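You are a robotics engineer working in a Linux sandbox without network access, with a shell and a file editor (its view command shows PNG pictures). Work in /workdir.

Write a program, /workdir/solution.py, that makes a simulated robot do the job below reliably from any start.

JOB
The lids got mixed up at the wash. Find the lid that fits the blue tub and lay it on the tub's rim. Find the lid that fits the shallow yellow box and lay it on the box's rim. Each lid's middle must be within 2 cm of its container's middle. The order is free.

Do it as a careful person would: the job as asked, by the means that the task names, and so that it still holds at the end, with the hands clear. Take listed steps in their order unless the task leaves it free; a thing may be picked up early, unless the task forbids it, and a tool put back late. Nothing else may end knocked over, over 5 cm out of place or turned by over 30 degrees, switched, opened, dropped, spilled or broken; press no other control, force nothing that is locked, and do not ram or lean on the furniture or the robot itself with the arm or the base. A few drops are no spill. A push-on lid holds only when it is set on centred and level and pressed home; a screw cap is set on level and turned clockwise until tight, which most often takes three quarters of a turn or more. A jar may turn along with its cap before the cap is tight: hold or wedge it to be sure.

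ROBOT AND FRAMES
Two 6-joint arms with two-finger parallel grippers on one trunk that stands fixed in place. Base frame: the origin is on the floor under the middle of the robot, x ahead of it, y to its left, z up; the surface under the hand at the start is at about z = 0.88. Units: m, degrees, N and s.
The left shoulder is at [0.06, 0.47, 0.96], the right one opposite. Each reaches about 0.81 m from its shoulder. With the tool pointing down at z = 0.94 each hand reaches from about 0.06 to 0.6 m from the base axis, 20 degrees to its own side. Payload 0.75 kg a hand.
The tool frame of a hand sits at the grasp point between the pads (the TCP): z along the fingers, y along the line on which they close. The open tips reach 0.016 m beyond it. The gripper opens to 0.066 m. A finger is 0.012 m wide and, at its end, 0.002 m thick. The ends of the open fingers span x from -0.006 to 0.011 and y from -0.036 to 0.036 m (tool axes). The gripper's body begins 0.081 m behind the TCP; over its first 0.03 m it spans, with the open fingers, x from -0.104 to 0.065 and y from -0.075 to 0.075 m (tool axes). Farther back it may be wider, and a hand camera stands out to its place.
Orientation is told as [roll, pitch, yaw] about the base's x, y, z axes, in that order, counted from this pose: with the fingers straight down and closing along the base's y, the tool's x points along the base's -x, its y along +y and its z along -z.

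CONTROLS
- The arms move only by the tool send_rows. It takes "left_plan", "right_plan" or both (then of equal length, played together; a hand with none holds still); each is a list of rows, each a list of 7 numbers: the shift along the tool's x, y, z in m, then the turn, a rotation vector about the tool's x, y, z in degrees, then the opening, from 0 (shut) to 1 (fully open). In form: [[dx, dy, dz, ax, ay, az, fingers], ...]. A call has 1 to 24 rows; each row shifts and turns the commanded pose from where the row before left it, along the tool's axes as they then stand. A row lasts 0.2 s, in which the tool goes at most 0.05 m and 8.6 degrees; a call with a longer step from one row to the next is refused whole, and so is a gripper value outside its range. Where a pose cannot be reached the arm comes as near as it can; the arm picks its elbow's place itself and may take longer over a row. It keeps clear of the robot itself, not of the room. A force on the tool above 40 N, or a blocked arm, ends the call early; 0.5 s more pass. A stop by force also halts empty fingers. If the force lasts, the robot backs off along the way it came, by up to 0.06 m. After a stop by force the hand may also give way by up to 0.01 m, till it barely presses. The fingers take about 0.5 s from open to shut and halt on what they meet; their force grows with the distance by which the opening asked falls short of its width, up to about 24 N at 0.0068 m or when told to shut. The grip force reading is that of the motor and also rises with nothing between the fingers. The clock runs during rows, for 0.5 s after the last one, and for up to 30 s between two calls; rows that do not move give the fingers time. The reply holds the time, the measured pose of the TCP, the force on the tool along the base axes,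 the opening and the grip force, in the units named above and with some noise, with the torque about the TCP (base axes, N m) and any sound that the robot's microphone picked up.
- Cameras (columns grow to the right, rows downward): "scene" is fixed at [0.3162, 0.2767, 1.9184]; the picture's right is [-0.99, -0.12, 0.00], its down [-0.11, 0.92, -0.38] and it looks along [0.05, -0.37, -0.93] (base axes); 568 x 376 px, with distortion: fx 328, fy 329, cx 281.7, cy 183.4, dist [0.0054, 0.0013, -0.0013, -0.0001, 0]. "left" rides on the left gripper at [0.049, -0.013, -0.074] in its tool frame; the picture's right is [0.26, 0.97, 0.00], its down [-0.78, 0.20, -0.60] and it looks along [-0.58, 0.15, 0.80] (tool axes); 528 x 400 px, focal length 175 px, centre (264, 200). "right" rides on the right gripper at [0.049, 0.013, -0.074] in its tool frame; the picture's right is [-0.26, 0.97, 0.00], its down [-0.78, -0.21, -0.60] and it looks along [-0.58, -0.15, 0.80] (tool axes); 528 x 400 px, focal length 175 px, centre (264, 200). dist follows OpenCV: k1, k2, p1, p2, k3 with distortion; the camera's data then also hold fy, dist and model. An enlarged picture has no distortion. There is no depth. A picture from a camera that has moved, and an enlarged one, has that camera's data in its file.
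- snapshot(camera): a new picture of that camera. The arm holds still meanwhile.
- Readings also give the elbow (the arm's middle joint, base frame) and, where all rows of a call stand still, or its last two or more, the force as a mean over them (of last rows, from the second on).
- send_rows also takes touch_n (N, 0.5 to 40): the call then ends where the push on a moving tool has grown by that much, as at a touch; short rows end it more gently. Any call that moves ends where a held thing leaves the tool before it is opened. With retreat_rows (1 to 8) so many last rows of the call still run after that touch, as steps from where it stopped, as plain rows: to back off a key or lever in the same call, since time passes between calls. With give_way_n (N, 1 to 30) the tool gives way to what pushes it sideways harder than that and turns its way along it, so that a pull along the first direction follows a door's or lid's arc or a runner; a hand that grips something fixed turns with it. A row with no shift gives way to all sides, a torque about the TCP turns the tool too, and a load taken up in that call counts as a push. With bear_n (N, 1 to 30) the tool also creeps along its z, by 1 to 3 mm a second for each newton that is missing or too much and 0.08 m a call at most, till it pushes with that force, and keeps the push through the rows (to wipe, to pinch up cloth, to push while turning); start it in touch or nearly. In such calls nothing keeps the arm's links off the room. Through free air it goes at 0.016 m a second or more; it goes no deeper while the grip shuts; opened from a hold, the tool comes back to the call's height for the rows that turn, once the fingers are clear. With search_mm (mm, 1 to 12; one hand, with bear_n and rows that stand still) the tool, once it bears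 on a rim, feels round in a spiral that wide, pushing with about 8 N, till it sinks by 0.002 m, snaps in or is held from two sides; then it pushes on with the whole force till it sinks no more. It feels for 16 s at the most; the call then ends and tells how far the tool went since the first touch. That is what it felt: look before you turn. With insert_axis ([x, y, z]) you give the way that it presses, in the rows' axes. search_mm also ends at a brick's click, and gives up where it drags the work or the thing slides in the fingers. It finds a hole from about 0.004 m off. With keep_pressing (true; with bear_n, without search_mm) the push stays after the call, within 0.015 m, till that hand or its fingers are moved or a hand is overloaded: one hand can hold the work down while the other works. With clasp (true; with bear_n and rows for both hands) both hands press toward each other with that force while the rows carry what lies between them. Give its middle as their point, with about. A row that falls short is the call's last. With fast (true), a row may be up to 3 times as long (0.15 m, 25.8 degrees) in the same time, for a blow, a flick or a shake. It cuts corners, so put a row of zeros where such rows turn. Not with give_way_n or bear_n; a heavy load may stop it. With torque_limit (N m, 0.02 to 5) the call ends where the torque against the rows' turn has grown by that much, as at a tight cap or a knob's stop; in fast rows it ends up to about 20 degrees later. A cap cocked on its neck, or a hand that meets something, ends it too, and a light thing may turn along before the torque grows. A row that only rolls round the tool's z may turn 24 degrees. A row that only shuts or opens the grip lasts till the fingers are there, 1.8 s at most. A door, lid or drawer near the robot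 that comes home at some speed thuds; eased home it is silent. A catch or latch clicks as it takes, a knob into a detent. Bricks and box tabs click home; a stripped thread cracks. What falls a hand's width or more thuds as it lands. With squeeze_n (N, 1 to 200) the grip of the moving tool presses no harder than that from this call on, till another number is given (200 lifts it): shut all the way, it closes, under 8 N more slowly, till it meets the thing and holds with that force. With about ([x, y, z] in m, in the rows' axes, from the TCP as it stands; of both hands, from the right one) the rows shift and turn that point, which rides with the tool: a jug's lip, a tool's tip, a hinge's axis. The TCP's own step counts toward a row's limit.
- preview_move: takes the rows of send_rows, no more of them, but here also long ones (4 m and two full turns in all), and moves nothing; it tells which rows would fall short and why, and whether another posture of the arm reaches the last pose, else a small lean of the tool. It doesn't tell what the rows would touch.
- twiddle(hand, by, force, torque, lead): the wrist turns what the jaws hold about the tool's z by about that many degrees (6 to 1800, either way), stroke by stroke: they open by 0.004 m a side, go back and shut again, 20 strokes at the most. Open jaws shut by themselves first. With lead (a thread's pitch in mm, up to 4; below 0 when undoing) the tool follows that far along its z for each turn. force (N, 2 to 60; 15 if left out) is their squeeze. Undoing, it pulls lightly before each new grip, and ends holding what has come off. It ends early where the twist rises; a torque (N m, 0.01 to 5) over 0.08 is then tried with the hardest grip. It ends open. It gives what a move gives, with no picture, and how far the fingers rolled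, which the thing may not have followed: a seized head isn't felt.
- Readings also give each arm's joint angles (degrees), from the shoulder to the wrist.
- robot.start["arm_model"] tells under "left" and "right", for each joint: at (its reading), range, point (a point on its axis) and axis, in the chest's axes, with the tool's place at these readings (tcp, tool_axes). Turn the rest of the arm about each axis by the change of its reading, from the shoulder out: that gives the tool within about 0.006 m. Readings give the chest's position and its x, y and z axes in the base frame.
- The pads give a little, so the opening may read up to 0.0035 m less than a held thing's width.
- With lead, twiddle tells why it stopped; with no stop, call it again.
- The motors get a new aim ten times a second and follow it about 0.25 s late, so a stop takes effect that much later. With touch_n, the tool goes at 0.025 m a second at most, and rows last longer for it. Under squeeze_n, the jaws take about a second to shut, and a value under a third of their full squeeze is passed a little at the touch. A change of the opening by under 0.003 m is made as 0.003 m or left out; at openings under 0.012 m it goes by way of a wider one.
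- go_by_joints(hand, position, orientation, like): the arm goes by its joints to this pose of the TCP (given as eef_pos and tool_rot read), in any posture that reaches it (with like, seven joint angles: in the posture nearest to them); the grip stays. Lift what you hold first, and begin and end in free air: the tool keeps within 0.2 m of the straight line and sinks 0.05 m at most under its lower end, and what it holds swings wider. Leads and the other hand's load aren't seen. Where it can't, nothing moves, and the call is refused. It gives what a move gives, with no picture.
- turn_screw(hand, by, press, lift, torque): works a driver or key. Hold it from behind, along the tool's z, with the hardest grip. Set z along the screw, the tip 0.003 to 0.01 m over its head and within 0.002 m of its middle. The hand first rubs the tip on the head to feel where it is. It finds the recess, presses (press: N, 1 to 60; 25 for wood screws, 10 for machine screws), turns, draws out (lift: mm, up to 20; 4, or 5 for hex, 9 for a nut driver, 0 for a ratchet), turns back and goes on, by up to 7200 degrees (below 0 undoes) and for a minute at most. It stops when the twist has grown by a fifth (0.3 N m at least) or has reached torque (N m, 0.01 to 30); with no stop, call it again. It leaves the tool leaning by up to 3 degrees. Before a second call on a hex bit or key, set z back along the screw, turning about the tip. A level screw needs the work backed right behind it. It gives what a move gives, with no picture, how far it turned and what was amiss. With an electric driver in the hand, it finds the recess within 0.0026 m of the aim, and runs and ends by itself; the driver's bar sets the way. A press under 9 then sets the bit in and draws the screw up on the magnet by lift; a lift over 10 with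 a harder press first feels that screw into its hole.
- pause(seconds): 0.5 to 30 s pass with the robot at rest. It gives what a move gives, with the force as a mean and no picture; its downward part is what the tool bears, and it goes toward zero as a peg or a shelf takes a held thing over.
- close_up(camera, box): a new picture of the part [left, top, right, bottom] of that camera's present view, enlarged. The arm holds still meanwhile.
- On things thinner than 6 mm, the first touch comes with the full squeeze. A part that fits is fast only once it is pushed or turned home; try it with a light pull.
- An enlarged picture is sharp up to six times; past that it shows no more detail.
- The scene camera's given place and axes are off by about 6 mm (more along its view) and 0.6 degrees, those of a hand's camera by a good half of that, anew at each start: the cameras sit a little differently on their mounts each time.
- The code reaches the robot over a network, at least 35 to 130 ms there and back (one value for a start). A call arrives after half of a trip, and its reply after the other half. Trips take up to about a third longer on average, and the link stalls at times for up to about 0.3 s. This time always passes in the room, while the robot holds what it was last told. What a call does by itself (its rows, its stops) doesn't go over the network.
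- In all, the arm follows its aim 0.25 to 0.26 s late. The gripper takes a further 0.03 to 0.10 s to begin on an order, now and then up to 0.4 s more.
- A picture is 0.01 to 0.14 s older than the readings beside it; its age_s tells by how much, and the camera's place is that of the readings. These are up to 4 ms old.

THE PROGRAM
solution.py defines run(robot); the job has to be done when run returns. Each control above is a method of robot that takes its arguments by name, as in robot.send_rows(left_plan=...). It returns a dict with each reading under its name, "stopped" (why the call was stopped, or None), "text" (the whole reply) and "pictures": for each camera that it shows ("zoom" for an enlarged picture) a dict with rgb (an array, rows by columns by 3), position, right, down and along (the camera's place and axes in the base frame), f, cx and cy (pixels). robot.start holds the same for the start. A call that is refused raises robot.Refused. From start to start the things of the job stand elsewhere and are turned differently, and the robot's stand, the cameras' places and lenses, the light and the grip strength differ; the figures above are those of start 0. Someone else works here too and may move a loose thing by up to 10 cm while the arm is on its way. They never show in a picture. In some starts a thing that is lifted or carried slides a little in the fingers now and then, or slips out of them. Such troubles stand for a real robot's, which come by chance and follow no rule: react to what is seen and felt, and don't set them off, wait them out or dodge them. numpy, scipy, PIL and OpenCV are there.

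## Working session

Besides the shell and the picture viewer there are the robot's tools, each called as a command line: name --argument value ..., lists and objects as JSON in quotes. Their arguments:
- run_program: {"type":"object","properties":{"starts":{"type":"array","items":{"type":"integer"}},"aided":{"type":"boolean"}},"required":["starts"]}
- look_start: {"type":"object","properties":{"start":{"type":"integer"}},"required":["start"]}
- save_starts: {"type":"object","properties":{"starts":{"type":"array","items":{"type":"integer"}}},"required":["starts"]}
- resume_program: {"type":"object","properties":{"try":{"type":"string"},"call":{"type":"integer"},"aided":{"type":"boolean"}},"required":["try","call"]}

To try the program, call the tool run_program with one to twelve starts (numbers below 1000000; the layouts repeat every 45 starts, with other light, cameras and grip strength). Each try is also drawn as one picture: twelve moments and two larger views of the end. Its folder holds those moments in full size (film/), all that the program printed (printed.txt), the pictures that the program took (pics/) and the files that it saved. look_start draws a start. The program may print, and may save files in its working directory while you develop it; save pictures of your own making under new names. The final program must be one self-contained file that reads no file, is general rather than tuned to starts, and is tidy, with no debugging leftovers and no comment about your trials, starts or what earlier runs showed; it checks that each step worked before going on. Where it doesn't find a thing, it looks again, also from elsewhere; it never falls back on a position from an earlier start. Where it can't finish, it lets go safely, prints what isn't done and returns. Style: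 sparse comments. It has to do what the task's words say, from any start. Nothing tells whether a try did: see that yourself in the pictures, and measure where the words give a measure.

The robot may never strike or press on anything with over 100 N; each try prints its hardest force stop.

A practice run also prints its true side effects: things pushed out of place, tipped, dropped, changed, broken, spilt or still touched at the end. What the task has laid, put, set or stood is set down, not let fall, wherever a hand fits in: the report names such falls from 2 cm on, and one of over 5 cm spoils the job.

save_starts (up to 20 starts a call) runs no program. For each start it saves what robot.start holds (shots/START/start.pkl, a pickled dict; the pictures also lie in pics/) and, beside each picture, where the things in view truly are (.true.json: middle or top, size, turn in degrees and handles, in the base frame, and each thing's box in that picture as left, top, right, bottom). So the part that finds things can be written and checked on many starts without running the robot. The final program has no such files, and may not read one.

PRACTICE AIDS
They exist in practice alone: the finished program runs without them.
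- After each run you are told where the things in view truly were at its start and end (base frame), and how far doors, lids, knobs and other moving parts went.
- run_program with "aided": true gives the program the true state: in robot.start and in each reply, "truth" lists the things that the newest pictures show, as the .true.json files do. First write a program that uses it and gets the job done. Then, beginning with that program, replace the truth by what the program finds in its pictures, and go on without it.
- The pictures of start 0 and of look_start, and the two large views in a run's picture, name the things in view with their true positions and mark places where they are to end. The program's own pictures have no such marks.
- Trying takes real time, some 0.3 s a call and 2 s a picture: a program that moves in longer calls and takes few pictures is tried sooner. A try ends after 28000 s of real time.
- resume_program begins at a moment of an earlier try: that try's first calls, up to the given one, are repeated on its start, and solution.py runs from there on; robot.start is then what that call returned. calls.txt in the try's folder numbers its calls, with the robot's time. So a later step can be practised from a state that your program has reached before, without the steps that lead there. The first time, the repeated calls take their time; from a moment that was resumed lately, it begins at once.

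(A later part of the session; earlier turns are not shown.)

View /workdir/tmp/m0.png

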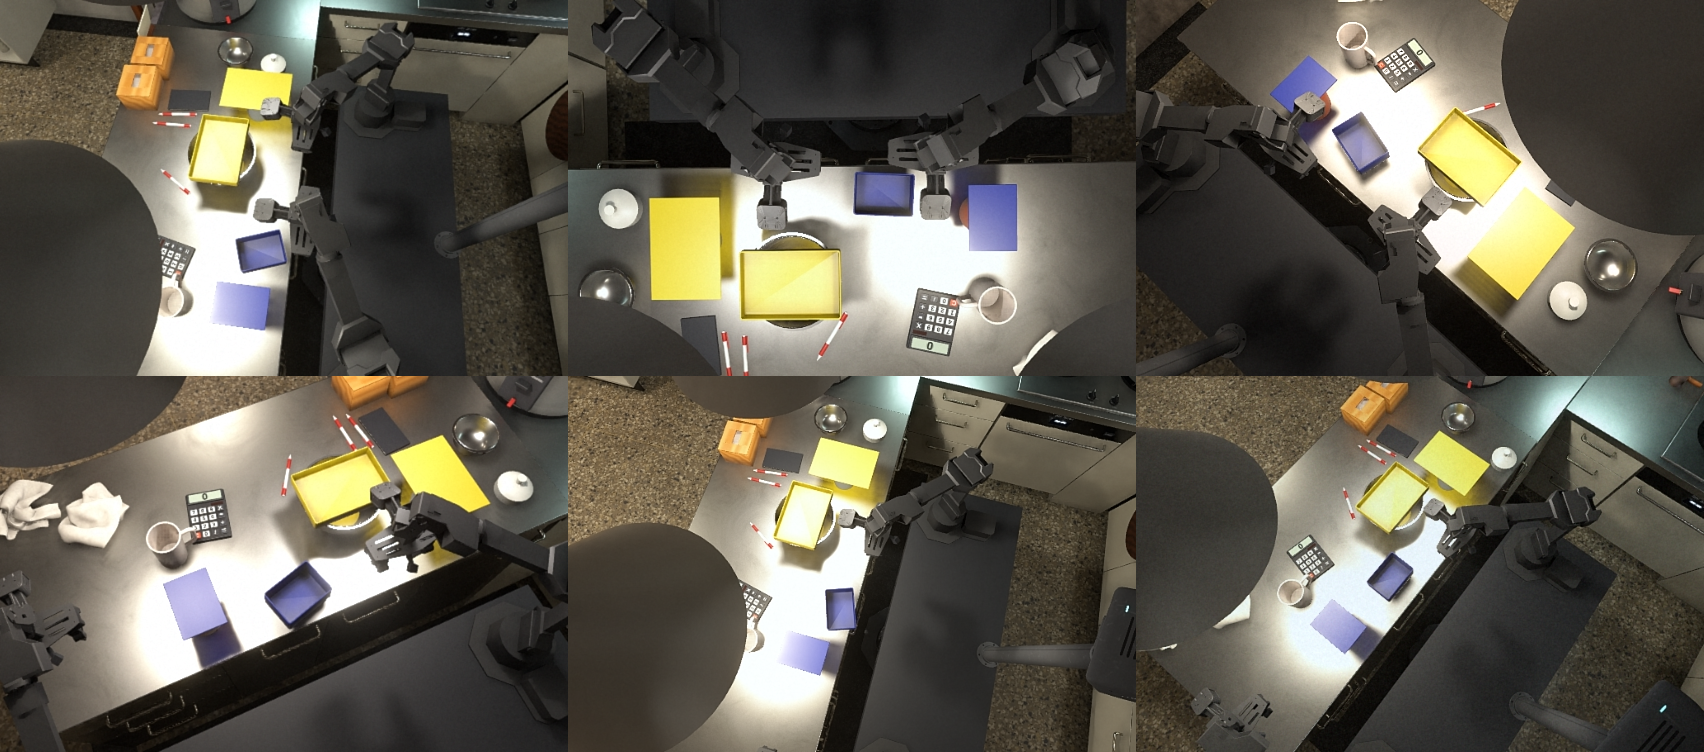

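View /workdir/tmp/m6.png

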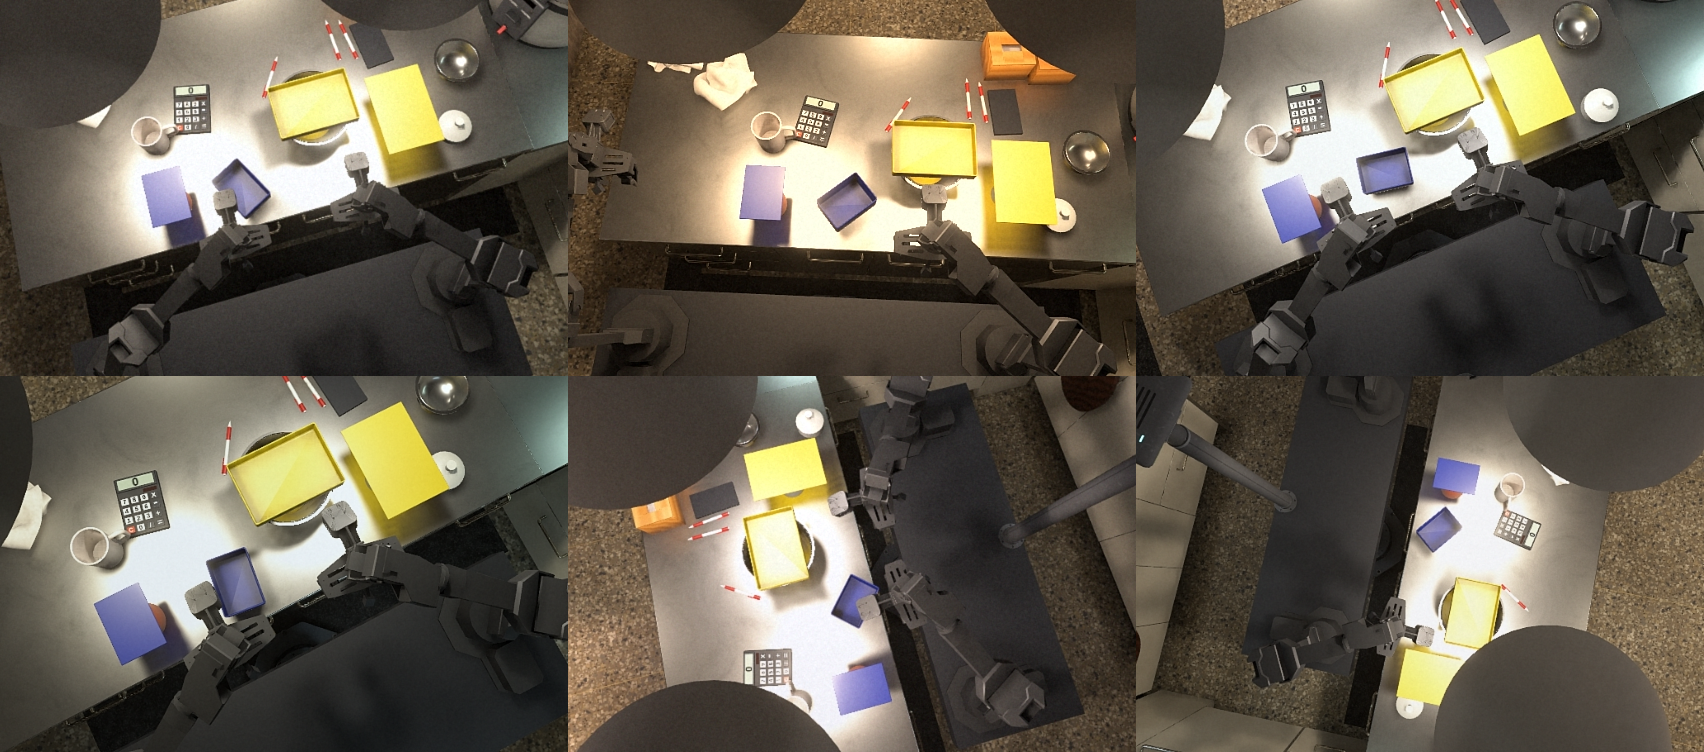

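View /workdir/tmp/m12.png

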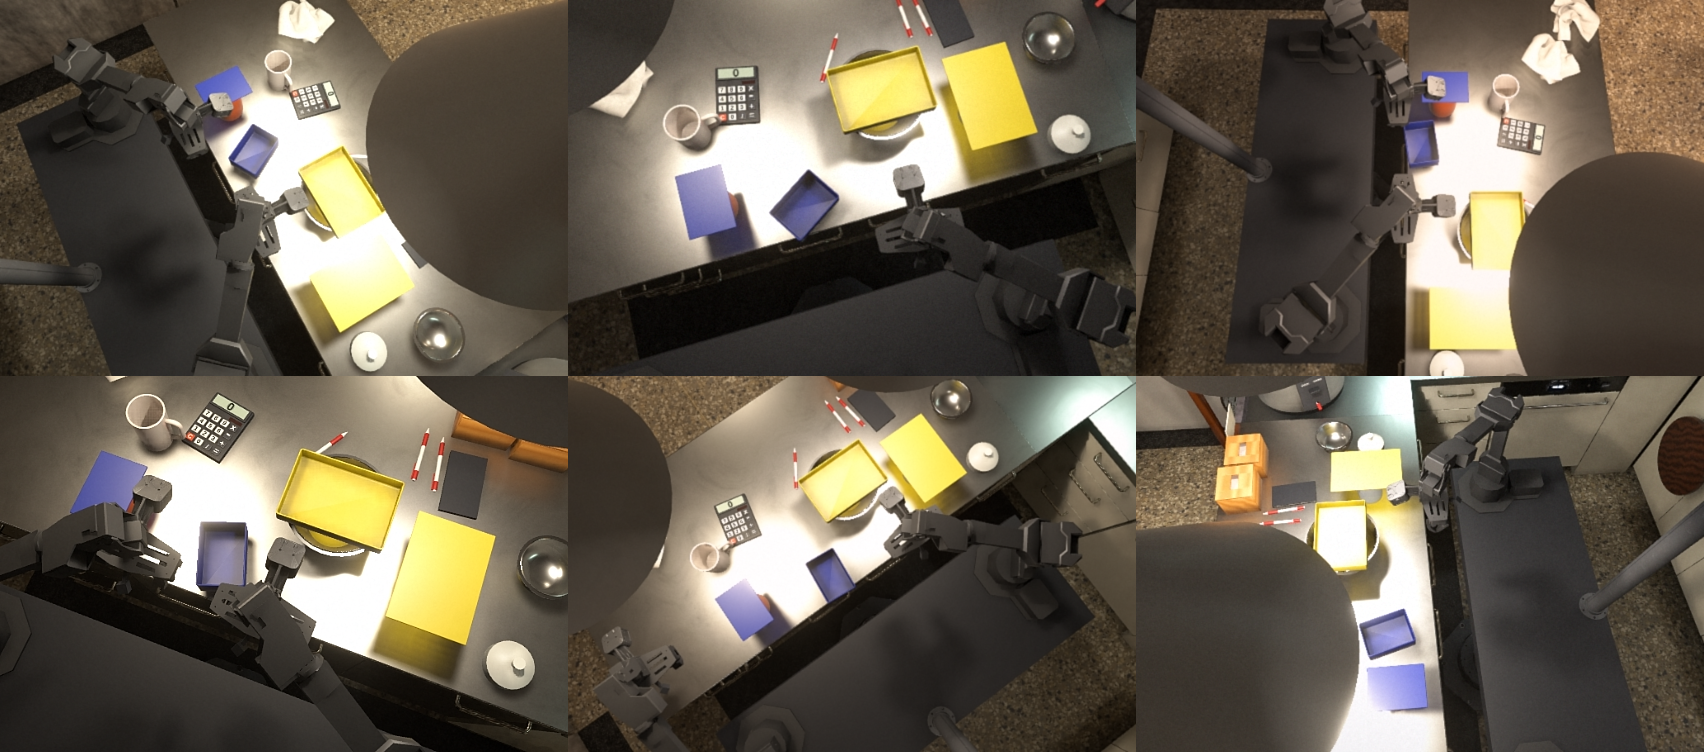

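```bash
cd /workdir; python3 -c "
import json,pickle
for i in range(20):
    T={}
    for c in ['scene','left','right']:
        for t in json.load(open(f'shots/{i}/pics/000_{c}.true.json'))['things']:
            T[t['name']]=t
    d=pickle.load(open(f'shots/{i}/start.pkl','rb'))
    print('---',i,d['pictures']['scene']['position'],d['pictures']['scene']['f'],d['chest position'],d['left_eef_pos'],d['right_eef_pos'])
    for n,t in T.items():
        if 'size' in t: print('   ',n,t['centre'],t['size'],t['yaw'],t['tilt'],t['foot_top_z'])
"
```

```text
--- 0 [0.3162 0.2767 1.9184] 328.0 [-0.0001, -0.0, 0.9599] [0.2788, 0.0812, 1.1371] [0.308, -0.1739, 1.1389]
    blue tub lid [0.42, 0.27, 1.009] [0.144, 0.104, 0.008] -180.0 0 [1.005, 1.013]
    blue tub [0.395, 0.11, 0.908] [0.14, 0.1, 0.056] -160.0 0 [0.88, 0.936]
    yellow food box lid [0.48, -0.4, 1.009] [0.154, 0.224, 0.008] 90.0 0 [1.005, 1.013]
    yellow food box [0.56, -0.17, 1.006] [0.15, 0.22, 0.031] 180.0 0 [0.991, 1.022]
    sugar pot [0.42, 0.27, 0.942] [0.092, 0.088, 0.125] 90.0 0 [0.88, 1.005]
    mixing bowl [0.56, -0.17, 0.935] [0.21, 0.21, 0.111] 90.0 0 [0.88, 0.991]
    measuring cup [0.48, -0.4, 0.943] [0.104, 0.099, 0.125] 90.0 0 [0.88, 1.005]
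    mug [0.617, 0.266, 0.936] [0.121, 0.082, 0.112] -85.0 0 [0.88, 0.992]
--- 1 [ 0.3235 -0.0658  2.0043] 458.2 [-0.0001, 0.0, 0.96] [0.2843, 0.0597, 1.1379] [0.2917, -0.2017, 1.1388]
    blue tub lid [0.42, 0.22, 1.009] [0.144, 0.104, 0.008] -180.0 0 [1.005, 1.013]
    blue tub [0.37, -0.01, 0.908] [0.14, 0.1, 0.056] 87.0 0 [0.88, 0.936]
    yellow food box lid [0.48, -0.45, 1.009] [0.154, 0.224, 0.008] 90.0 0 [1.005, 1.013]
    yellow food box [0.56, -0.22, 1.006] [0.15, 0.22, 0.031] 180.0 0 [0.991, 1.022]
    sugar pot [0.42, 0.22, 0.942] [0.092, 0.088, 0.125] 90.0 0 [0.88, 1.005]
    mixing bowl [0.56, -0.22, 0.935] [0.21, 0.21, 0.111] 90.0 0 [0.88, 0.991]
    measuring cup [0.48, -0.45, 0.943] [0.104, 0.099, 0.125] 90.0 0 [0.88, 1.005]
    mug [0.617, 0.216, 0.936] [0.121, 0.082, 0.112] -85.0 0 [0.88, 0.992]
--- 2 [ 0.2812 -0.2397  1.9742] 401.1 [-0.0001, 0.0003, 0.96] [0.2718, 0.1014, 1.138] [0.2932, -0.1997, 1.1392]
    blue tub lid [0.42, 0.27, 1.009] [0.144, 0.104, 0.008] -180.0 0 [1.005, 1.013]
    blue tub [0.421, 0.087, 0.908] [0.14, 0.1, 0.056] 75.0 0 [0.88, 0.936]
    yellow food box lid [0.48, -0.4, 1.009] [0.154, 0.224, 0.008] 90.0 0 [1.005, 1.013]
    yellow food box [0.56, -0.17, 1.006] [0.15, 0.22, 0.031] 180.0 0 [0.991, 1.022]
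    sugar pot [0.42, 0.27, 0.942] [0.092, 0.088, 0.125] 90.0 0 [0.88, 1.005]
    measuring cup [0.48, -0.4, 0.943] [0.104, 0.099, 0.125] 90.0 0 [0.88, 1.005]
    mixing bowl [0.56, -0.17, 0.935] [0.21, 0.21, 0.111] 90.0 0 [0.88, 0.991]
    mug [0.617, 0.266, 0.936] [0.121, 0.082, 0.112] -85.0 0 [0.88, 0.992]
--- 3 [0.0427 0.1604 2.005 ] 467.9 [-0.0, 0.0001, 0.96] [0.3967, 0.4708, 1.1346] [0.2986, -0.1914, 1.1391]
    blue tub lid [0.42, 0.22, 1.009] [0.144, 0.104, 0.008] -180.0 0 [1.005, 1.013]
    blue tub [0.375, -0.017, 0.908] [0.14, 0.1, 0.056] -74.0 0 [0.88, 0.936]
    yellow food box lid [0.48, -0.45, 1.009] [0.154, 0.224, 0.008] 90.0 0 [1.005, 1.013]
    yellow food box [0.56, -0.22, 1.006] [0.15, 0.22, 0.031] 180.0 0 [0.991, 1.022]
    sugar pot [0.42, 0.22, 0.942] [0.092, 0.088, 0.125] 90.0 0 [0.88, 1.005]
    mixing bowl [0.56, -0.22, 0.935] [0.21, 0.21, 0.111] 90.0 0 [0.88, 0.991]
    measuring cup [0.48, -0.45, 0.943] [0.104, 0.099, 0.125] 90.0 0 [0.88, 1.005]
    mug [0.617, 0.216, 0.936] [0.121, 0.082, 0.112] -85.0 0 [0.88, 0.992]
--- 4 [0.2799 0.1219 2.0816] 338.7 [-0.0001, 0.0001, 0.9599] [0.3972, 0.4698, 1.1338] [0.2882, -0.2067, 1.1391]
    blue tub lid [0.42, 0.17, 1.009] [0.144, 0.104, 0.008] -180.0 0 [1.005, 1.013]
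    blue tub [0.351, -0.001, 0.908] [0.14, 0.1, 0.056] 110.0 0 [0.88, 0.936]
    yellow food box lid [0.48, -0.5, 1.009] [0.154, 0.224, 0.008] 90.0 0 [1.005, 1.013]
    yellow food box [0.56, -0.27, 1.006] [0.15, 0.22, 0.031] 180.0 0 [0.991, 1.022]
    mixing bowl [0.56, -0.27, 0.935] [0.21, 0.21, 0.111] 90.0 0 [0.88, 0.991]
    sugar pot [0.42, 0.17, 0.942] [0.092, 0.088, 0.125] 90.0 0 [0.88, 1.005]
    measuring cup [0.48, -0.5, 0.943] [0.104, 0.099, 0.125] 90.0 0 [0.88, 1.005]
    mug [0.617, 0.166, 0.936] [0.121, 0.082, 0.112] -85.0 0 [0.88, 0.992]
--- 5 [0.1861 0.0952 2.063 ] 342.2 [0.0, 0.0001, 0.96] [0.3969, 0.4695, 1.1339] [0.2741, -0.2243, 1.1392]
    blue tub lid [0.42, 0.17, 1.009] [0.144, 0.104, 0.008] -180.0 0 [1.005, 1.013]
    blue tub [0.41, -0.062, 0.908] [0.14, 0.1, 0.056] 90.0 0 [0.88, 0.936]
    yellow food box lid [0.48, -0.5, 1.009] [0.154, 0.224, 0.008] 90.0 0 [1.005, 1.013]
    yellow food box [0.56, -0.27, 1.006] [0.15, 0.22, 0.031] 180.0 0 [0.991, 1.022]
    mixing bowl [0.56, -0.27, 0.935] [0.21, 0.21, 0.111] 90.0 0 [0.88, 0.991]
    sugar pot [0.42, 0.17, 0.942] [0.092, 0.088, 0.125] 90.0 0 [0.88, 1.005]
    measuring cup [0.48, -0.5, 0.943] [0.104, 0.099, 0.125] 90.0 0 [0.88, 1.005]
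    mug [0.617, 0.166, 0.936] [0.121, 0.082, 0.112] -85.0 0 [0.88, 0.992]
--- 6 [ 0.1463 -0.0183  2.3202] 513.3 [-0.0001, -0.0, 0.96] [0.2823, 0.0689, 1.1375] [0.2726, -0.227, 1.1399]
    blue tub lid [0.47, 0.22, 1.009] [0.144, 0.104, 0.008] -180.0 0 [1.005, 1.013]
    blue tub [0.459, 0.029, 0.908] [0.14, 0.1, 0.056] -152.0 0 [0.88, 0.936]
    yellow food box lid [0.53, -0.45, 1.009] [0.154, 0.224, 0.008] 90.0 0 [1.005, 1.013]
    yellow food box [0.61, -0.22, 1.006] [0.15, 0.22, 0.031] 180.0 0 [0.991, 1.022]
    sugar pot [0.47, 0.22, 0.942] [0.092, 0.088, 0.125] 90.0 0 [0.88, 1.005]
    measuring cup [0.53, -0.45, 0.943] [0.104, 0.099, 0.125] 90.0 0 [0.88, 1.005]
    mixing bowl [0.61, -0.22, 0.935] [0.21, 0.21, 0.111] 90.0 0 [0.88, 0.991]
--- 7 [ 0.1191 -0.0564  2.0577] 425.3 [0.0, -0.0, 0.9601] [0.3972, 0.4702, 1.1343] [0.273, -0.2263, 1.1396]
    blue tub lid [0.42, 0.17, 1.009] [0.144, 0.104, 0.008] -180.0 0 [1.005, 1.013]
    blue tub [0.431, -0.044, 0.908] [0.14, 0.1, 0.056] 129.0 0 [0.88, 0.936]
    yellow food box lid [0.48, -0.5, 1.009] [0.154, 0.224, 0.008] 90.0 0 [1.005, 1.013]
    yellow food box [0.56, -0.27, 1.006] [0.15, 0.22, 0.031] 180.0 0 [0.991, 1.022]
    sugar pot [0.42, 0.17, 0.942] [0.092, 0.088, 0.125] 90.0 0 [0.88, 1.005]
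    mixing bowl [0.56, -0.27, 0.935] [0.21, 0.21, 0.111] 90.0 0 [0.88, 0.991]
    measuring cup [0.48, -0.5, 0.943] [0.104, 0.099, 0.125] 90.0 0 [0.88, 1.005]
    mug [0.617, 0.166, 0.936] [0.121, 0.082, 0.112] -85.0 0 [0.88, 0.992]
--- 8 [ 0.265  -0.045   2.0051] 402.4 [-0.0001, -0.0001, 0.96] [0.2848, 0.0602, 1.1376] [0.2818, -0.2142, 1.1393]
    blue tub lid [0.42, 0.22, 1.009] [0.144, 0.104, 0.008] -180.0 0 [1.005, 1.013]
    blue tub [0.432, -0.025, 0.908] [0.14, 0.1, 0.056] 80.0 0 [0.88, 0.936]
    yellow food box lid [0.48, -0.45, 1.009] [0.154, 0.224, 0.008] 90.0 0 [1.005, 1.013]
    yellow food box [0.56, -0.22, 1.006] [0.15, 0.22, 0.031] 180.0 0 [0.991, 1.022]
    sugar pot [0.42, 0.22, 0.942] [0.092, 0.088, 0.125] 90.0 0 [0.88, 1.005]
    mixing bowl [0.56, -0.22, 0.935] [0.21, 0.21, 0.111] 90.0 0 [0.88, 0.991]
    mug [0.617, 0.216, 0.936] [0.121, 0.082, 0.112] -85.0 0 [0.88, 0.992]
--- 9 [ 0.2939 -0.0158  1.9911] 454.3 [-0.0, 0.0001, 0.9599] [0.2793, 0.0763, 1.1371] [0.3046, -0.1813, 1.139]
    blue tub lid [0.42, 0.27, 1.009] [0.144, 0.104, 0.008] -180.0 0 [1.005, 1.013]
    blue tub [0.406, 0.038, 0.908] [0.14, 0.1, 0.056] 173.0 0 [0.88, 0.936]
    yellow food box lid [0.48, -0.4, 1.009] [0.154, 0.224, 0.008] 90.0 0 [1.005, 1.013]
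    yellow food box [0.56, -0.17, 1.006] [0.15, 0.22, 0.031] 180.0 0 [0.991, 1.022]
    sugar pot [0.42, 0.27, 0.942] [0.092, 0.088, 0.125] 90.0 0 [0.88, 1.005]
    mixing bowl [0.56, -0.17, 0.935] [0.21, 0.21, 0.111] 90.0 0 [0.88, 0.991]
    measuring cup [0.48, -0.4, 0.943] [0.104, 0.099, 0.125] 90.0 0 [0.88, 1.005]
    mug [0.617, 0.266, 0.936] [0.121, 0.082, 0.112] -85.0 0 [0.88, 0.992]
    sugar pot lid [0.42, -0.537, 0.915] [0.096, 0.096, 0.071] 90.0 0 [0.88, 0.951]
--- 10 [0.4079 0.1368 1.984 ] 340.2 [-0.0002, 0.0001, 0.9603] [0.2677, 0.1127, 1.1378] [0.2683, -0.1103, 1.1379]
    blue tub lid [0.42, 0.32, 1.009] [0.144, 0.104, 0.008] -180.0 0 [1.005, 1.013]
    blue tub [0.374, 0.083, 0.908] [0.14, 0.1, 0.056] -131.0 0 [0.88, 0.936]
    yellow food box lid [0.48, -0.35, 1.009] [0.154, 0.224, 0.008] 90.0 0 [1.005, 1.013]
    yellow food box [0.56, -0.12, 1.006] [0.15, 0.22, 0.031] 180.0 0 [0.991, 1.022]
    sugar pot [0.42, 0.32, 0.942] [0.092, 0.088, 0.125] 90.0 0 [0.88, 1.005]
    mixing bowl [0.56, -0.12, 0.935] [0.21, 0.21, 0.111] 90.0 0 [0.88, 0.991]
    measuring cup [0.48, -0.35, 0.943] [0.104, 0.099, 0.125] 90.0 0 [0.88, 1.005]
--- 11 [ 0.3702 -0.2018  2.0924] 328.0 [-0.0001, -0.0, 0.9601] [0.3971, 0.4704, 1.1352] [0.3143, -0.3291, 1.1401]
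    blue tub lid [0.42, 0.17, 1.009] [0.144, 0.104, 0.008] -180.0 0 [1.005, 1.013]
    blue tub [0.401, -0.003, 0.908] [0.14, 0.1, 0.056] -129.0 0 [0.88, 0.936]
    yellow food box lid [0.48, -0.5, 1.009] [0.154, 0.224, 0.008] 90.0 0 [1.005, 1.013]
    yellow food box [0.56, -0.27, 1.006] [0.15, 0.22, 0.031] 180.0 0 [0.991, 1.022]
    measuring cup [0.48, -0.5, 0.943] [0.104, 0.099, 0.125] 90.0 0 [0.88, 1.005]
    mixing bowl [0.56, -0.27, 0.935] [0.21, 0.21, 0.111] 90.0 0 [0.88, 0.991]
    sugar pot [0.42, 0.17, 0.942] [0.092, 0.088, 0.125] 90.0 0 [0.88, 1.005]
    sugar pot lid [0.42, -0.63, 0.915] [0.096, 0.096, 0.071] 90.0 0 [0.88, 0.951]
    mug [0.617, 0.166, 0.936] [0.121, 0.082, 0.112] -85.0 0 [0.88, 0.992]
--- 12 [ 0.2948 -0.3216  1.9567] 358.0 [-0.0002, -0.0, 0.9601] [0.2742, 0.0951, 1.1375] [0.3078, -0.1758, 1.1388]
    blue tub lid [0.42, 0.27, 1.009] [0.144, 0.104, 0.008] -180.0 0 [1.005, 1.013]
    blue tub [0.419, 0.087, 0.908] [0.14, 0.1, 0.056] -151.0 0 [0.88, 0.936]
    yellow food box lid [0.48, -0.4, 1.009] [0.154, 0.224, 0.008] 90.0 0 [1.005, 1.013]
    yellow food box [0.56, -0.17, 1.006] [0.15, 0.22, 0.031] 180.0 0 [0.991, 1.022]
    sugar pot [0.42, 0.27, 0.942] [0.092, 0.088, 0.125] 90.0 0 [0.88, 1.005]
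    mixing bowl [0.56, -0.17, 0.935] [0.21, 0.21, 0.111] 90.0 0 [0.88, 0.991]
    measuring cup [0.48, -0.4, 0.943] [0.104, 0.099, 0.125] 90.0 0 [0.88, 1.005]
    mug [0.617, 0.266, 0.936] [0.121, 0.082, 0.112] -85.0 0 [0.88, 0.992]
--- 13 [ 0.2425 -0.0821  2.0919] 502.8 [0.0, -0.0001, 0.9599] [0.3974, 0.4699, 1.1341] [0.2717, -0.2272, 1.1397]
    blue tub lid [0.47, 0.17, 1.009] [0.144, 0.104, 0.008] -180.0 0 [1.005, 1.013]
    blue tub [0.417, -0.031, 0.908] [0.14, 0.1, 0.056] -57.0 0 [0.88, 0.936]
    yellow food box lid [0.53, -0.5, 1.009] [0.154, 0.224, 0.008] 90.0 0 [1.005, 1.013]
    yellow food box [0.61, -0.27, 1.006] [0.15, 0.22, 0.031] -180.0 0 [0.991, 1.022]
    sugar pot [0.47, 0.17, 0.942] [0.092, 0.088, 0.125] 90.0 0 [0.88, 1.005]
    mixing bowl [0.61, -0.27, 0.935] [0.21, 0.21, 0.111] 90.0 0 [0.88, 0.991]
    measuring cup [0.53, -0.5, 0.943] [0.104, 0.099, 0.125] 90.0 0 [0.88, 1.005]
    mug [0.667, 0.167, 0.936] [0.121, 0.082, 0.112] -85.0 0 [0.88, 0.992]
--- 14 [ 0.3312 -0.3269  1.9815] 344.8 [0.0001, 0.0001, 0.9601] [0.281, 0.0745, 1.1373] [0.2972, -0.1936, 1.1385]
    blue tub lid [0.42, 0.22, 1.009] [0.144, 0.104, 0.008] -180.0 0 [1.005, 1.013]
    blue tub [0.348, 0.069, 0.908] [0.14, 0.1, 0.056] -82.0 0 [0.88, 0.936]
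    yellow food box lid [0.48, -0.45, 1.009] [0.154, 0.224, 0.008] 90.0 0 [1.005, 1.013]
    yellow food box [0.56, -0.22, 1.006] [0.15, 0.22, 0.031] 180.0 0 [0.991, 1.022]
    sugar pot [0.42, 0.22, 0.942] [0.092, 0.088, 0.125] 90.0 0 [0.88, 1.005]
    mixing bowl [0.56, -0.22, 0.935] [0.21, 0.21, 0.111] 90.0 0 [0.88, 0.991]
    measuring cup [0.48, -0.45, 0.943] [0.104, 0.099, 0.125] 90.0 0 [0.88, 1.005]
    mug [0.617, 0.216, 0.936] [0.121, 0.082, 0.112] -85.0 0 [0.88, 0.992]
--- 15 [ 0.1552 -0.1982  1.9578] 511.3 [-0.0002, -0.0, 0.96] [0.2777, 0.086, 1.1383] [0.2576, -0.133, 1.1387]
    blue tub lid [0.42, 0.27, 1.009] [0.144, 0.104, 0.008] -180.0 0 [1.005, 1.013]
    blue tub [0.393, 0.026, 0.908] [0.14, 0.1, 0.056] -161.0 0 [0.88, 0.936]
    yellow food box lid [0.48, -0.4, 1.009] [0.154, 0.224, 0.008] 90.0 0 [1.005, 1.013]
    yellow food box [0.56, -0.17, 1.006] [0.15, 0.22, 0.031] -180.0 0 [0.991, 1.022]
    sugar pot [0.42, 0.27, 0.942] [0.092, 0.088, 0.125] 90.0 0 [0.88, 1.005]
    mixing bowl [0.56, -0.17, 0.935] [0.21, 0.21, 0.111] 90.0 0 [0.88, 0.991]
    measuring cup [0.48, -0.4, 0.943] [0.104, 0.099, 0.125] 90.0 0 [0.88, 1.005]
    mug [0.617, 0.267, 0.936] [0.121, 0.082, 0.112] -85.0 0 [0.88, 0.992]
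--- 16 [0.2583 0.0201 2.0591] 371.3 [-0.0, -0.0002, 0.9601] [0.3972, 0.4707, 1.1348] [0.2981, -0.1915, 1.1391]
    blue tub lid [0.42, 0.27, 1.009] [0.144, 0.104, 0.008] -180.0 0 [1.005, 1.013]
    blue tub [0.365, 0.019, 0.908] [0.14, 0.1, 0.056] -5.0 0 [0.88, 0.936]
    yellow food box lid [0.48, -0.4, 1.009] [0.154, 0.224, 0.008] 90.0 0 [1.005, 1.013]
    yellow food box [0.56, -0.17, 1.006] [0.15, 0.22, 0.031] 180.0 0 [0.991, 1.022]
    sugar pot [0.42, 0.27, 0.942] [0.092, 0.088, 0.125] 90.0 0 [0.88, 1.005]
    measuring cup [0.48, -0.4, 0.943] [0.104, 0.099, 0.125] 90.0 0 [0.88, 1.005]
    mixing bowl [0.56, -0.17, 0.935] [0.21, 0.21, 0.111] 90.0 0 [0.88, 0.991]
    mug [0.617, 0.266, 0.936] [0.121, 0.082, 0.112] -85.0 0 [0.88, 0.992]
--- 17 [0.3803 0.3462 2.0038] 387.6 [-0.0, -0.0001, 0.96] [0.3973, 0.47, 1.1359] [0.3039, -0.1825, 1.1388]
    blue tub lid [0.42, 0.22, 1.009] [0.144, 0.104, 0.008] -180.0 0 [1.005, 1.013]
    blue tub [0.442, 0.059, 0.908] [0.14, 0.1, 0.056] -164.0 0 [0.88, 0.936]
    yellow food box lid [0.48, -0.45, 1.009] [0.154, 0.224, 0.008] 90.0 0 [1.005, 1.013]
    yellow food box [0.56, -0.22, 1.006] [0.15, 0.22, 0.031] -180.0 0 [0.991, 1.022]
    sugar pot [0.42, 0.22, 0.942] [0.092, 0.088, 0.125] 90.0 0 [0.88, 1.005]
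    mixing bowl [0.56, -0.22, 0.935] [0.21, 0.21, 0.111] 90.0 0 [0.88, 0.991]
    mug [0.617, 0.217, 0.936] [0.121, 0.082, 0.112] -85.0 0 [0.88, 0.992]
    measuring cup [0.48, -0.45, 0.943] [0.104, 0.099, 0.125] 90.0 0 [0.88, 1.005]
--- 18 [0.1714 0.12   2.0655] 370.6 [-0.0002, -0.0002, 0.9599] [0.3971, 0.4694, 1.1353] [0.2764, -0.2215, 1.1396]
    blue tub lid [0.47, 0.17, 1.009] [0.144, 0.104, 0.008] -180.0 0 [1.005, 1.013]
    blue tub [0.404, 0.024, 0.908] [0.14, 0.1, 0.056] 117.0 0 [0.88, 0.936]
    yellow food box lid [0.53, -0.5, 1.009] [0.154, 0.224, 0.008] 90.0 0 [1.005, 1.013]
    yellow food box [0.61, -0.27, 1.006] [0.15, 0.22, 0.031] 180.0 0 [0.991, 1.022]
    sugar pot [0.47, 0.17, 0.942] [0.092, 0.088, 0.125] 90.0 0 [0.88, 1.005]
    mixing bowl [0.61, -0.27, 0.935] [0.21, 0.21, 0.111] 90.0 0 [0.88, 0.991]
    measuring cup [0.53, -0.5, 0.943] [0.104, 0.099, 0.125] 90.0 0 [0.88, 1.005]
    mug [0.667, 0.166, 0.936] [0.121, 0.082, 0.112] -85.0 0 [0.88, 0.992]
--- 19 [ 0.2604 -0.261   2.0674] 447.3 [0.0, 0.0, 0.9602] [0.3974, 0.4704, 1.1356] [0.2914, -0.301, 1.1403]
    blue tub lid [0.42, 0.17, 1.009] [0.144, 0.104, 0.008] -180.0 0 [1.005, 1.013]
    blue tub [0.496, -0.014, 0.908] [0.14, 0.1, 0.056] 108.0 0 [0.88, 0.936]
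    yellow food box lid [0.48, -0.5, 1.009] [0.154, 0.224, 0.008] 90.0 0 [1.005, 1.013]
    yellow food box [0.56, -0.27, 1.006] [0.15, 0.22, 0.031] 180.0 0 [0.991, 1.022]
    measuring cup [0.48, -0.5, 0.943] [0.104, 0.099, 0.125] 90.0 0 [0.88, 1.005]
    mixing bowl [0.56, -0.27, 0.935] [0.21, 0.21, 0.111] 90.0 0 [0.88, 0.991]
    sugar pot [0.42, 0.17, 0.942] [0.092, 0.088, 0.125] 90.0 0 [0.88, 1.005]
    mug [0.617, 0.166, 0.936] [0.121, 0.082, 0.112] -85.0 0 [0.88, 0.992]
```

```bash
cd /workdir; cat > tmp/kin.py <<'EOF'
import numpy as np
from scipy.spatial.transform import Rotation as Rot
R0=np.diag([-1.,1,-1])
def rpy2R(r): return Rot.from_euler('xyz',r,degrees=True).as_matrix()@R0
def R2rpy(R): return Rot.from_matrix(R@R0.T).as_euler('xyz',degrees=True)
class Kin:
    def __init__(s,m,chest):
        s.at=np.array(m['at']); s.rng=np.array(m['range']); s.pt=np.array(m['point'])+chest; s.ax=np.array(m['axis'])
        s.tcp=np.array(m['tcp'])+chest; s.R=np.array(m['tool_axes']).T
    def fk(s,q):
        R=np.eye(3);t=np.zeros(3);pts=[];axs=[]
        for i in range(7):
            p=R@s.pt[i]+t;a=R@s.ax[i];pts.append(p);axs.append(a)
            if np.linalg.norm(a)<.5: continue
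            D=Rot.from_rotvec(a/np.linalg.norm(a)*np.radians(q[i]-s.at[i])).as_matrix()
            R=D@R;t=D@(t-p)+p
        return R@s.tcp+t,R@s.R,np.array(pts),np.array(axs)
EOF
python3 -c "
import sys;sys.path.insert(0,'tmp')
from kin import *
import pickle
np.set_printoptions(precision=4,suppress=True)
d=pickle.load(open('shots/0/start.pkl','rb'))
for h in ['left','right']:
    k=Kin(d['arm_model'][h],np.array(d['chest position']))
    print(rpy2R(d[h+'_tool_rot'])); print(k.R)
    for x in k.fk(np.zeros(7)): print(x)
    e=pickle.load(open('shots/11/start.pkl','rb'))
    print(k.fk(e[h+'_joint angles'])[0],e[h+'_eef_pos'],e[h+'_joint angles'],e[h+'_tool_rot'])
"
cat > solution.py <<'EOF'
import numpy as np
def run(robot):
    s=robot.start
    sc=s['pictures']['scene']
    for box in ([190,255,290,345],[225,215,300,285],[180,60,300,190],[240,170,340,270]):
        r=robot.close_up(camera='scene',box=box)
        z=r['pictures']['zoom']
        print({k:(v if k!='rgb' else v.shape) for k,v in z.items()}, r['t'] if 't' in r else None)
        print(r['text'])
    r=robot.snapshot(camera='left')
    print(r['text'], r.keys())
    r=robot.send_rows(left_plan=[[0,0,-0.02,0,0,0,1]]*2)
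    print(r['text'], r.keys(), r['pictures'].keys())
    r=robot.preview_move(left_plan=[[0,0,-0.02,0,0,0,1],[0,0,0,0,-90,0,1],[0,0,0,0,0,90,1]])
    print(r['text'], r.keys())
    r=robot.close_up(camera='left',box=[132,100,396,300])
    z=r['pictures']['zoom']
    print({k:(v if k!='rgb' else v.shape) for k,v in z.items()})
    print([m for m in dir(robot) if not m.startswith('_')])
EOF
```

```text
[[-1.      0.0001 -0.007 ]
 [-0.      0.9999  0.0122]
 [ 0.007   0.0122 -0.9999]]
[[-1.      0.0007 -0.0063]
 [ 0.0006  0.9999  0.0129]
 [ 0.0063  0.0129 -0.9999]]
[0.1196 0.47   1.7596]
[[ 1.      0.0007 -0.0007]
 [-0.0007  1.     -0.0001]
 [ 0.0007  0.0001  1.    ]]
[[0.0599 0.47   0.9118]
 [0.0599 0.47   0.9599]
 [0.0599 0.47   0.9599]
 [0.1195 0.47   1.2599]
 [0.1195 0.47   1.4598]
 [0.1196 0.47   1.5599]
 [0.1196 0.47   1.6646]]
[[ 0.      0.     -1.    ]
 [-0.      1.      0.    ]
 [ 0.      0.      0.    ]
 [-0.      1.     -0.    ]
 [-0.0002 -0.     -1.    ]
 [-0.0001  1.      0.    ]
 [-0.0001  0.0001 -1.    ]]
[0.397  0.4706 1.1352] [0.3971, 0.4704, 1.1352] [-0.1, -2.1, 0.0, 78.0, 0.0, 104.8, -0.1] [0.0, 0.7, 0.0]
[[-1.     -0.0018 -0.007 ]
 [-0.0017  1.     -0.007 ]
 [ 0.007  -0.007  -1.    ]]
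[[-1.     -0.0013 -0.0075]
 [-0.0012  1.     -0.0066]
 [ 0.0075 -0.0066 -1.    ]]
[ 0.1195 -0.47    1.7597]
[[ 1.     -0.0007 -0.0007]
 [ 0.0008  1.     -0.0001]
 [ 0.0007  0.0001  1.    ]]
[[ 0.0599 -0.47    0.9119]
 [ 0.0599 -0.47    0.9599]
 [ 0.0599 -0.47    0.9599]
 [ 0.1194 -0.47    1.2599]
 [ 0.1195 -0.47    1.4599]
 [ 0.1195 -0.47    1.5599]
 [ 0.1195 -0.47    1.6646]]
[[ 0.      0.      1.    ]
 [-0.0001  1.      0.    ]
 [ 0.      0.      0.    ]
 [-0.0001  1.     -0.    ]
 [ 0.0001 -0.0001  1.    ]
 [-0.      1.      0.    ]
 [ 0.     -0.0001  1.    ]]
[ 0.314  -0.3291  1.1401] [0.3143, -0.3291, 1.1401] [29.0, -11.0, 0.0, 86.7, 0.0, 104.7, 29.0] [-0.2, 0.3, 0.0]
```

run_program --starts '[0]' --aided true

```text
start 0: the program ran to its end; ended at 2 s after 8 calls; force stops 0; side effects: none; picture: runs/003_start0/film.png
truly, at the start (base frame, m): blue tub lid middle [0.42, 0.27, 1.009], turned -180.0 degrees; blue tub middle [0.395, 0.11, 0.908], turned -160.0 degrees; yellow food box lid middle [0.48, -0.4, 1.009], turned 90.0 degrees; yellow food box middle [0.56, -0.17, 1.006], turned 180.0 degrees; sugar pot middle [0.42, 0.27, 0.942], turned 90.0 degrees; mixing bowl middle [0.56, -0.17, 0.935], turned 90.0 degrees; measuring cup middle [0.48, -0.4, 0.943], turned 90.0 degrees; calculator equals key middle [0.62, 0.137, 0.899], slid to -0.0 (shut 0.0, open 0.002); calculator divide key middle [0.625, 0.16, 0.899], slid to -0.0 (shut 0.0, open 0.002); calculator zero key middle [0.63, 0.184, 0.899], slid to -0.0 (shut 0.0, open 0.002); calculator plus key middle [0.643, 0.132, 0.899], slid to -0.0 (shut 0.0, open 0.002); mug middle [0.617, 0.266, 0.936], turned -85.0 degrees; calculator three key middle [0.648, 0.156, 0.899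], slid to -0.0 (shut 0.0, open 0.002)
truly, at the end (base frame, m): blue tub lid middle [0.42, 0.27, 1.009], turned -180.0 degrees; blue tub middle [0.395, 0.11, 0.908], turned -160.0 degrees; yellow food box lid middle [0.48, -0.4, 1.009], turned 90.0 degrees; yellow food box middle [0.56, -0.17, 1.006], turned 180.0 degrees; mixing bowl middle [0.56, -0.17, 0.935], turned 90.0 degrees; sugar pot middle [0.42, 0.27, 0.942], turned 90.0 degrees; measuring cup middle [0.48, -0.4, 0.943], turned 90.0 degrees; calculator equals key middle [0.62, 0.137, 0.899], slid to -0.0 (shut 0.0, open 0.002); calculator divide key middle [0.625, 0.16, 0.899], slid to -0.0 (shut 0.0, open 0.002)
truly, parts that move: calculator equals key slides from 0 (shut) to 2 (open) mm: -0 at the start, -0 to -0 on the way, -0 at the end; calculator divide key slides from 0 (shut) to 2 (open) mm: -0 at the start, -0 to -0 on the way, -0 at the end; calculator zero key slides from 0 (shut) to 2 (open) mm: -0 at the start, -0 to -0 on the way, -0 at the end; calculator plus key slides from 0 (shut) to 2 (open) mm: -0 at the start, -0 to -0 on the way, -0 at the end; calculator three key slides from 0 (shut) to 2 (open) mm: -0 at the start, -0 to -0 on the way, -0 at the end; calculator clear key slides from 0 (shut) to 2 (open) mm: -0 at the start, -0 to -0 on the way, -0 at the end
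n': array([-0.1149,  0.9196, -0.3756]), 'along': array([ 0.0466, -0.3727, -0.9268]), 'f': 955.1, 'cx': 405.3, 'cy': 357.3, 'age_s': 0.045, 'rgb': (377, 568, 3)} None
2.91 times; it has an f, cx and cy of its own
{'position': array([0.3162, 0.2767, 1.9184]), 'right': array([-0.9923, -0.124 ,  0.    ]), 'down': array([-0.1149,  0.9196, -0.3756]), 'along': array([ 0.0466, -0.3727, -0.9268]), 'f': 1238.0, 'cx': 252.7, 'cy': 50.2, 'age_s': 0.028, 'rgb': (377, 568, 3)} None
3.77 times; it has an f, cx and cy of its own
taken dict_keys(['stopped', 'text', 'taken', 'truth', 'pictures'])
t: 1.6
left_eef_pos: [0.2777, 0.0832, 1.1648]
left_tool_rot: [0.3, 0.1, -0.1]
left_force: [-12.4, 21.2, -17.9]
left_torque: [-0.38, -0.13, -0.06]
left_gripper_width: 0.066
left_grip_force: 0.2
left_joint angles: [60.7, 29.4, 0.0, 25.5, 0.0, 125.3, 60.5]
left_elbow: [0.158, 0.296, 1.192]
left hand out of reach, approached as far as the arm can: row 2 (row 2: joint 5 at its end (1 is at the shoulder); short by 0.016 m and 0.0 degrees)
right_eef_pos: [0.3082, -0.1741, 1.139]
right_tool_rot: [-0.5, 0.3, 0.1]
right_force: [-2.3, -4.2, -4.1]
right_torque: [0.23, -0.07, 0.07]
right_gripper_width: 0.066
right_grip_force: 0.2
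right_joint angles: [50.1, 8.3, 0.0, 64.2, -0.1, 108.1, 49.9]
right_elbow: [0.126, -0.392, 1.2479]
left joints allow a turn about the tool's z of: [230.0, -110.0]
chest position: [-0.0001, -0.0, 0.9599]
chest axes: [[1.0, 0.0, 0.0], [0.0, 1.0, 0.0], [0.0, 0.0, 1.0]] dict_keys(['stopped', 'text', 't', 'left_eef_pos', 'left_tool_rot', 'left_force', 'left_torque', 'left_gripper_width', 'left_grip_force', 'left_joint angles', 'left_elbow', 'left hand out of reach, approached as far as the arm can', 'right_eef_pos', 'right_tool_rot', 'right_force', 'right_torque', 'right_gripper_width', 'right_grip_force', 'right_joint angles', 'right_elbow', "left joints allow a turn about the tool's z of", 'chest position', 'chest axes', 'truth', 'pictures']) dict_keys([])
left hand would fall short: row 1 (row 1: joint 5 at its end (1 is at the shoulder); short by 0.019 m and 0.0 degrees; another posture of the arm reaches the last pose) dict_keys(['stopped', 'text', 'left hand would fall short', 'truth', 'pictures'])
{'position': array([0.23  , 0.0705, 1.2384]), 'right': array([-0.2569,  0.9664,  0.006 ]), 'down': array([0.7765, 0.2028, 0.5967]), 'along': array([ 0.5754,  0.158 , -0.8025]), 'f': 349.2, 'cx': 264.0, 'cy': 200.0, 'age_s': 0.043, 'rgb': (400, 528, 3)}
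['Refused', 'start']
```

```bash
cd /workdir; ls runs/003_start0 runs/003_start0/*/; cat runs/003_start0/calls.txt; head -c 1500 runs/003_start0/printed.txt; python3 -c "
from PIL import Image
import glob
fs=sorted(glob.glob('runs/003_start0/pics/*.png'));print(fs)
fs=[f for f in fs if '000_' not in f][:6]
W=Image.new('RGB',(568*3,400*2))
for j,f in enumerate(fs): W.paste(Image.open(f),(568*(j%3),400*(j//3)))
W.save('tmp/a.png')
"
```

```text
runs/003_start0:
calls.txt
film
film.png
pics
printed.txt
solution.py

runs/003_start0/film/:
00_0s.png
01_0s.png
02_0s.png
03_0s.png
04_0s.png
05_0s.png
06_2s.png
07_2s.png
08_2s.png
09_2s.png
10_2s.png
11_2s.png

runs/003_start0/pics/:
000_left.json
000_left.png
000_right.json
000_right.png
000_scene.json
000_scene.png
001_zoom.json
001_zoom.png
002_zoom.json
002_zoom.png
003_zoom.json
003_zoom.png
004_zoom.json
004_zoom.png
005_left.json
005_left.png
008_zoom.json
008_zoom.png
1 0.1 s close_up
2 0.2 s close_up
3 0.3 s close_up
4 0.5 s close_up
5 0.6 s snapshot
6 1.6 s send_rows
7 1.7 s preview_move
8 1.9 s close_up
{'position': array([0.3162, 0.2767, 1.9184]), 'right': array([-0.9923, -0.124 ,  0.    ]), 'down': array([-0.1149,  0.9196, -0.3756]), 'along': array([ 0.0466, -0.3727, -0.9268]), 'f': 1376.6, 'cx': 458.8, 'cy': -300.0, 'age_s': 0.029, 'rgb': (377, 568, 3)} None
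4.20 times; it has an f, cx and cy of its own
{'position': array([0.3162, 0.2767, 1.9184]), 'right': array([-0.9923, -0.124 ,  0.    ]), 'down': array([-0.1149,  0.9196, -0.3756]), 'along': array([ 0.0466, -0.3727, -0.9268]), 'f': 1769.4, 'cx': 387.6, 'cy': -170.2, 'age_s': 0.025, 'rgb': (377, 568, 3)} None
5.39 times; it has an f, cx and cy of its own
{'position': array([0.3162, 0.2767, 1.9184]), 'right': array([-0.9923, -0.124 ,  0.    ]), 'down': array([-0.1149,  0.9196, -0.3756]), 'along': array([ 0.0466, -0.3727, -0.9268]), 'f': 955.1, 'cx': 405.3, 'cy': 357.3, 'age_s': 0.045, 'rgb': (377, 568, 3)} None
2.91 times; it has an f, cx and cy of its own
{'position': array([0.3162, 0.2767, 1.9184]), 'right': array([-0.9923, -0.124 ,  0.    ]), 'down': array([-0.1149,  0.9196, -0.3756]), 'along': array([ 0.0466, -0.3727, -0.9268]), 'f': 1238.0, 'cx': 252.7, 'cy': 50.2, 'age_s': 0.028, 'rgb': (377, 568, 3)} None
3.77 times; it has an f, cx and cy of its own
taken dict_keys(['stopped', 'text', 'taken', 'truth', 'pictures'])
t: 1.6
left_eef_pos: [0.2777, 0.0832, 1.1648]
left_tool_rot: [0.3, 0.1, -0.1]
left_force: [-12.4, 21.2, -17.9]
left_torque: [-0.38, -0.13, -0.06]
left_gripper_width: 0.066
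left_grip_force: 0.2
left_joi['runs/003_start0/pics/000_left.png', 'runs/003_start0/pics/000_right.png', 'runs/003_start0/pics/000_scene.png', 'runs/003_start0/pics/001_zoom.png', 'runs/003_start0/pics/002_zoom.png', 'runs/003_start0/pics/003_zoom.png', 'runs/003_start0/pics/004_zoom.png', 'runs/003_start0/pics/005_left.png', 'runs/003_start0/pics/008_zoom.png']
```

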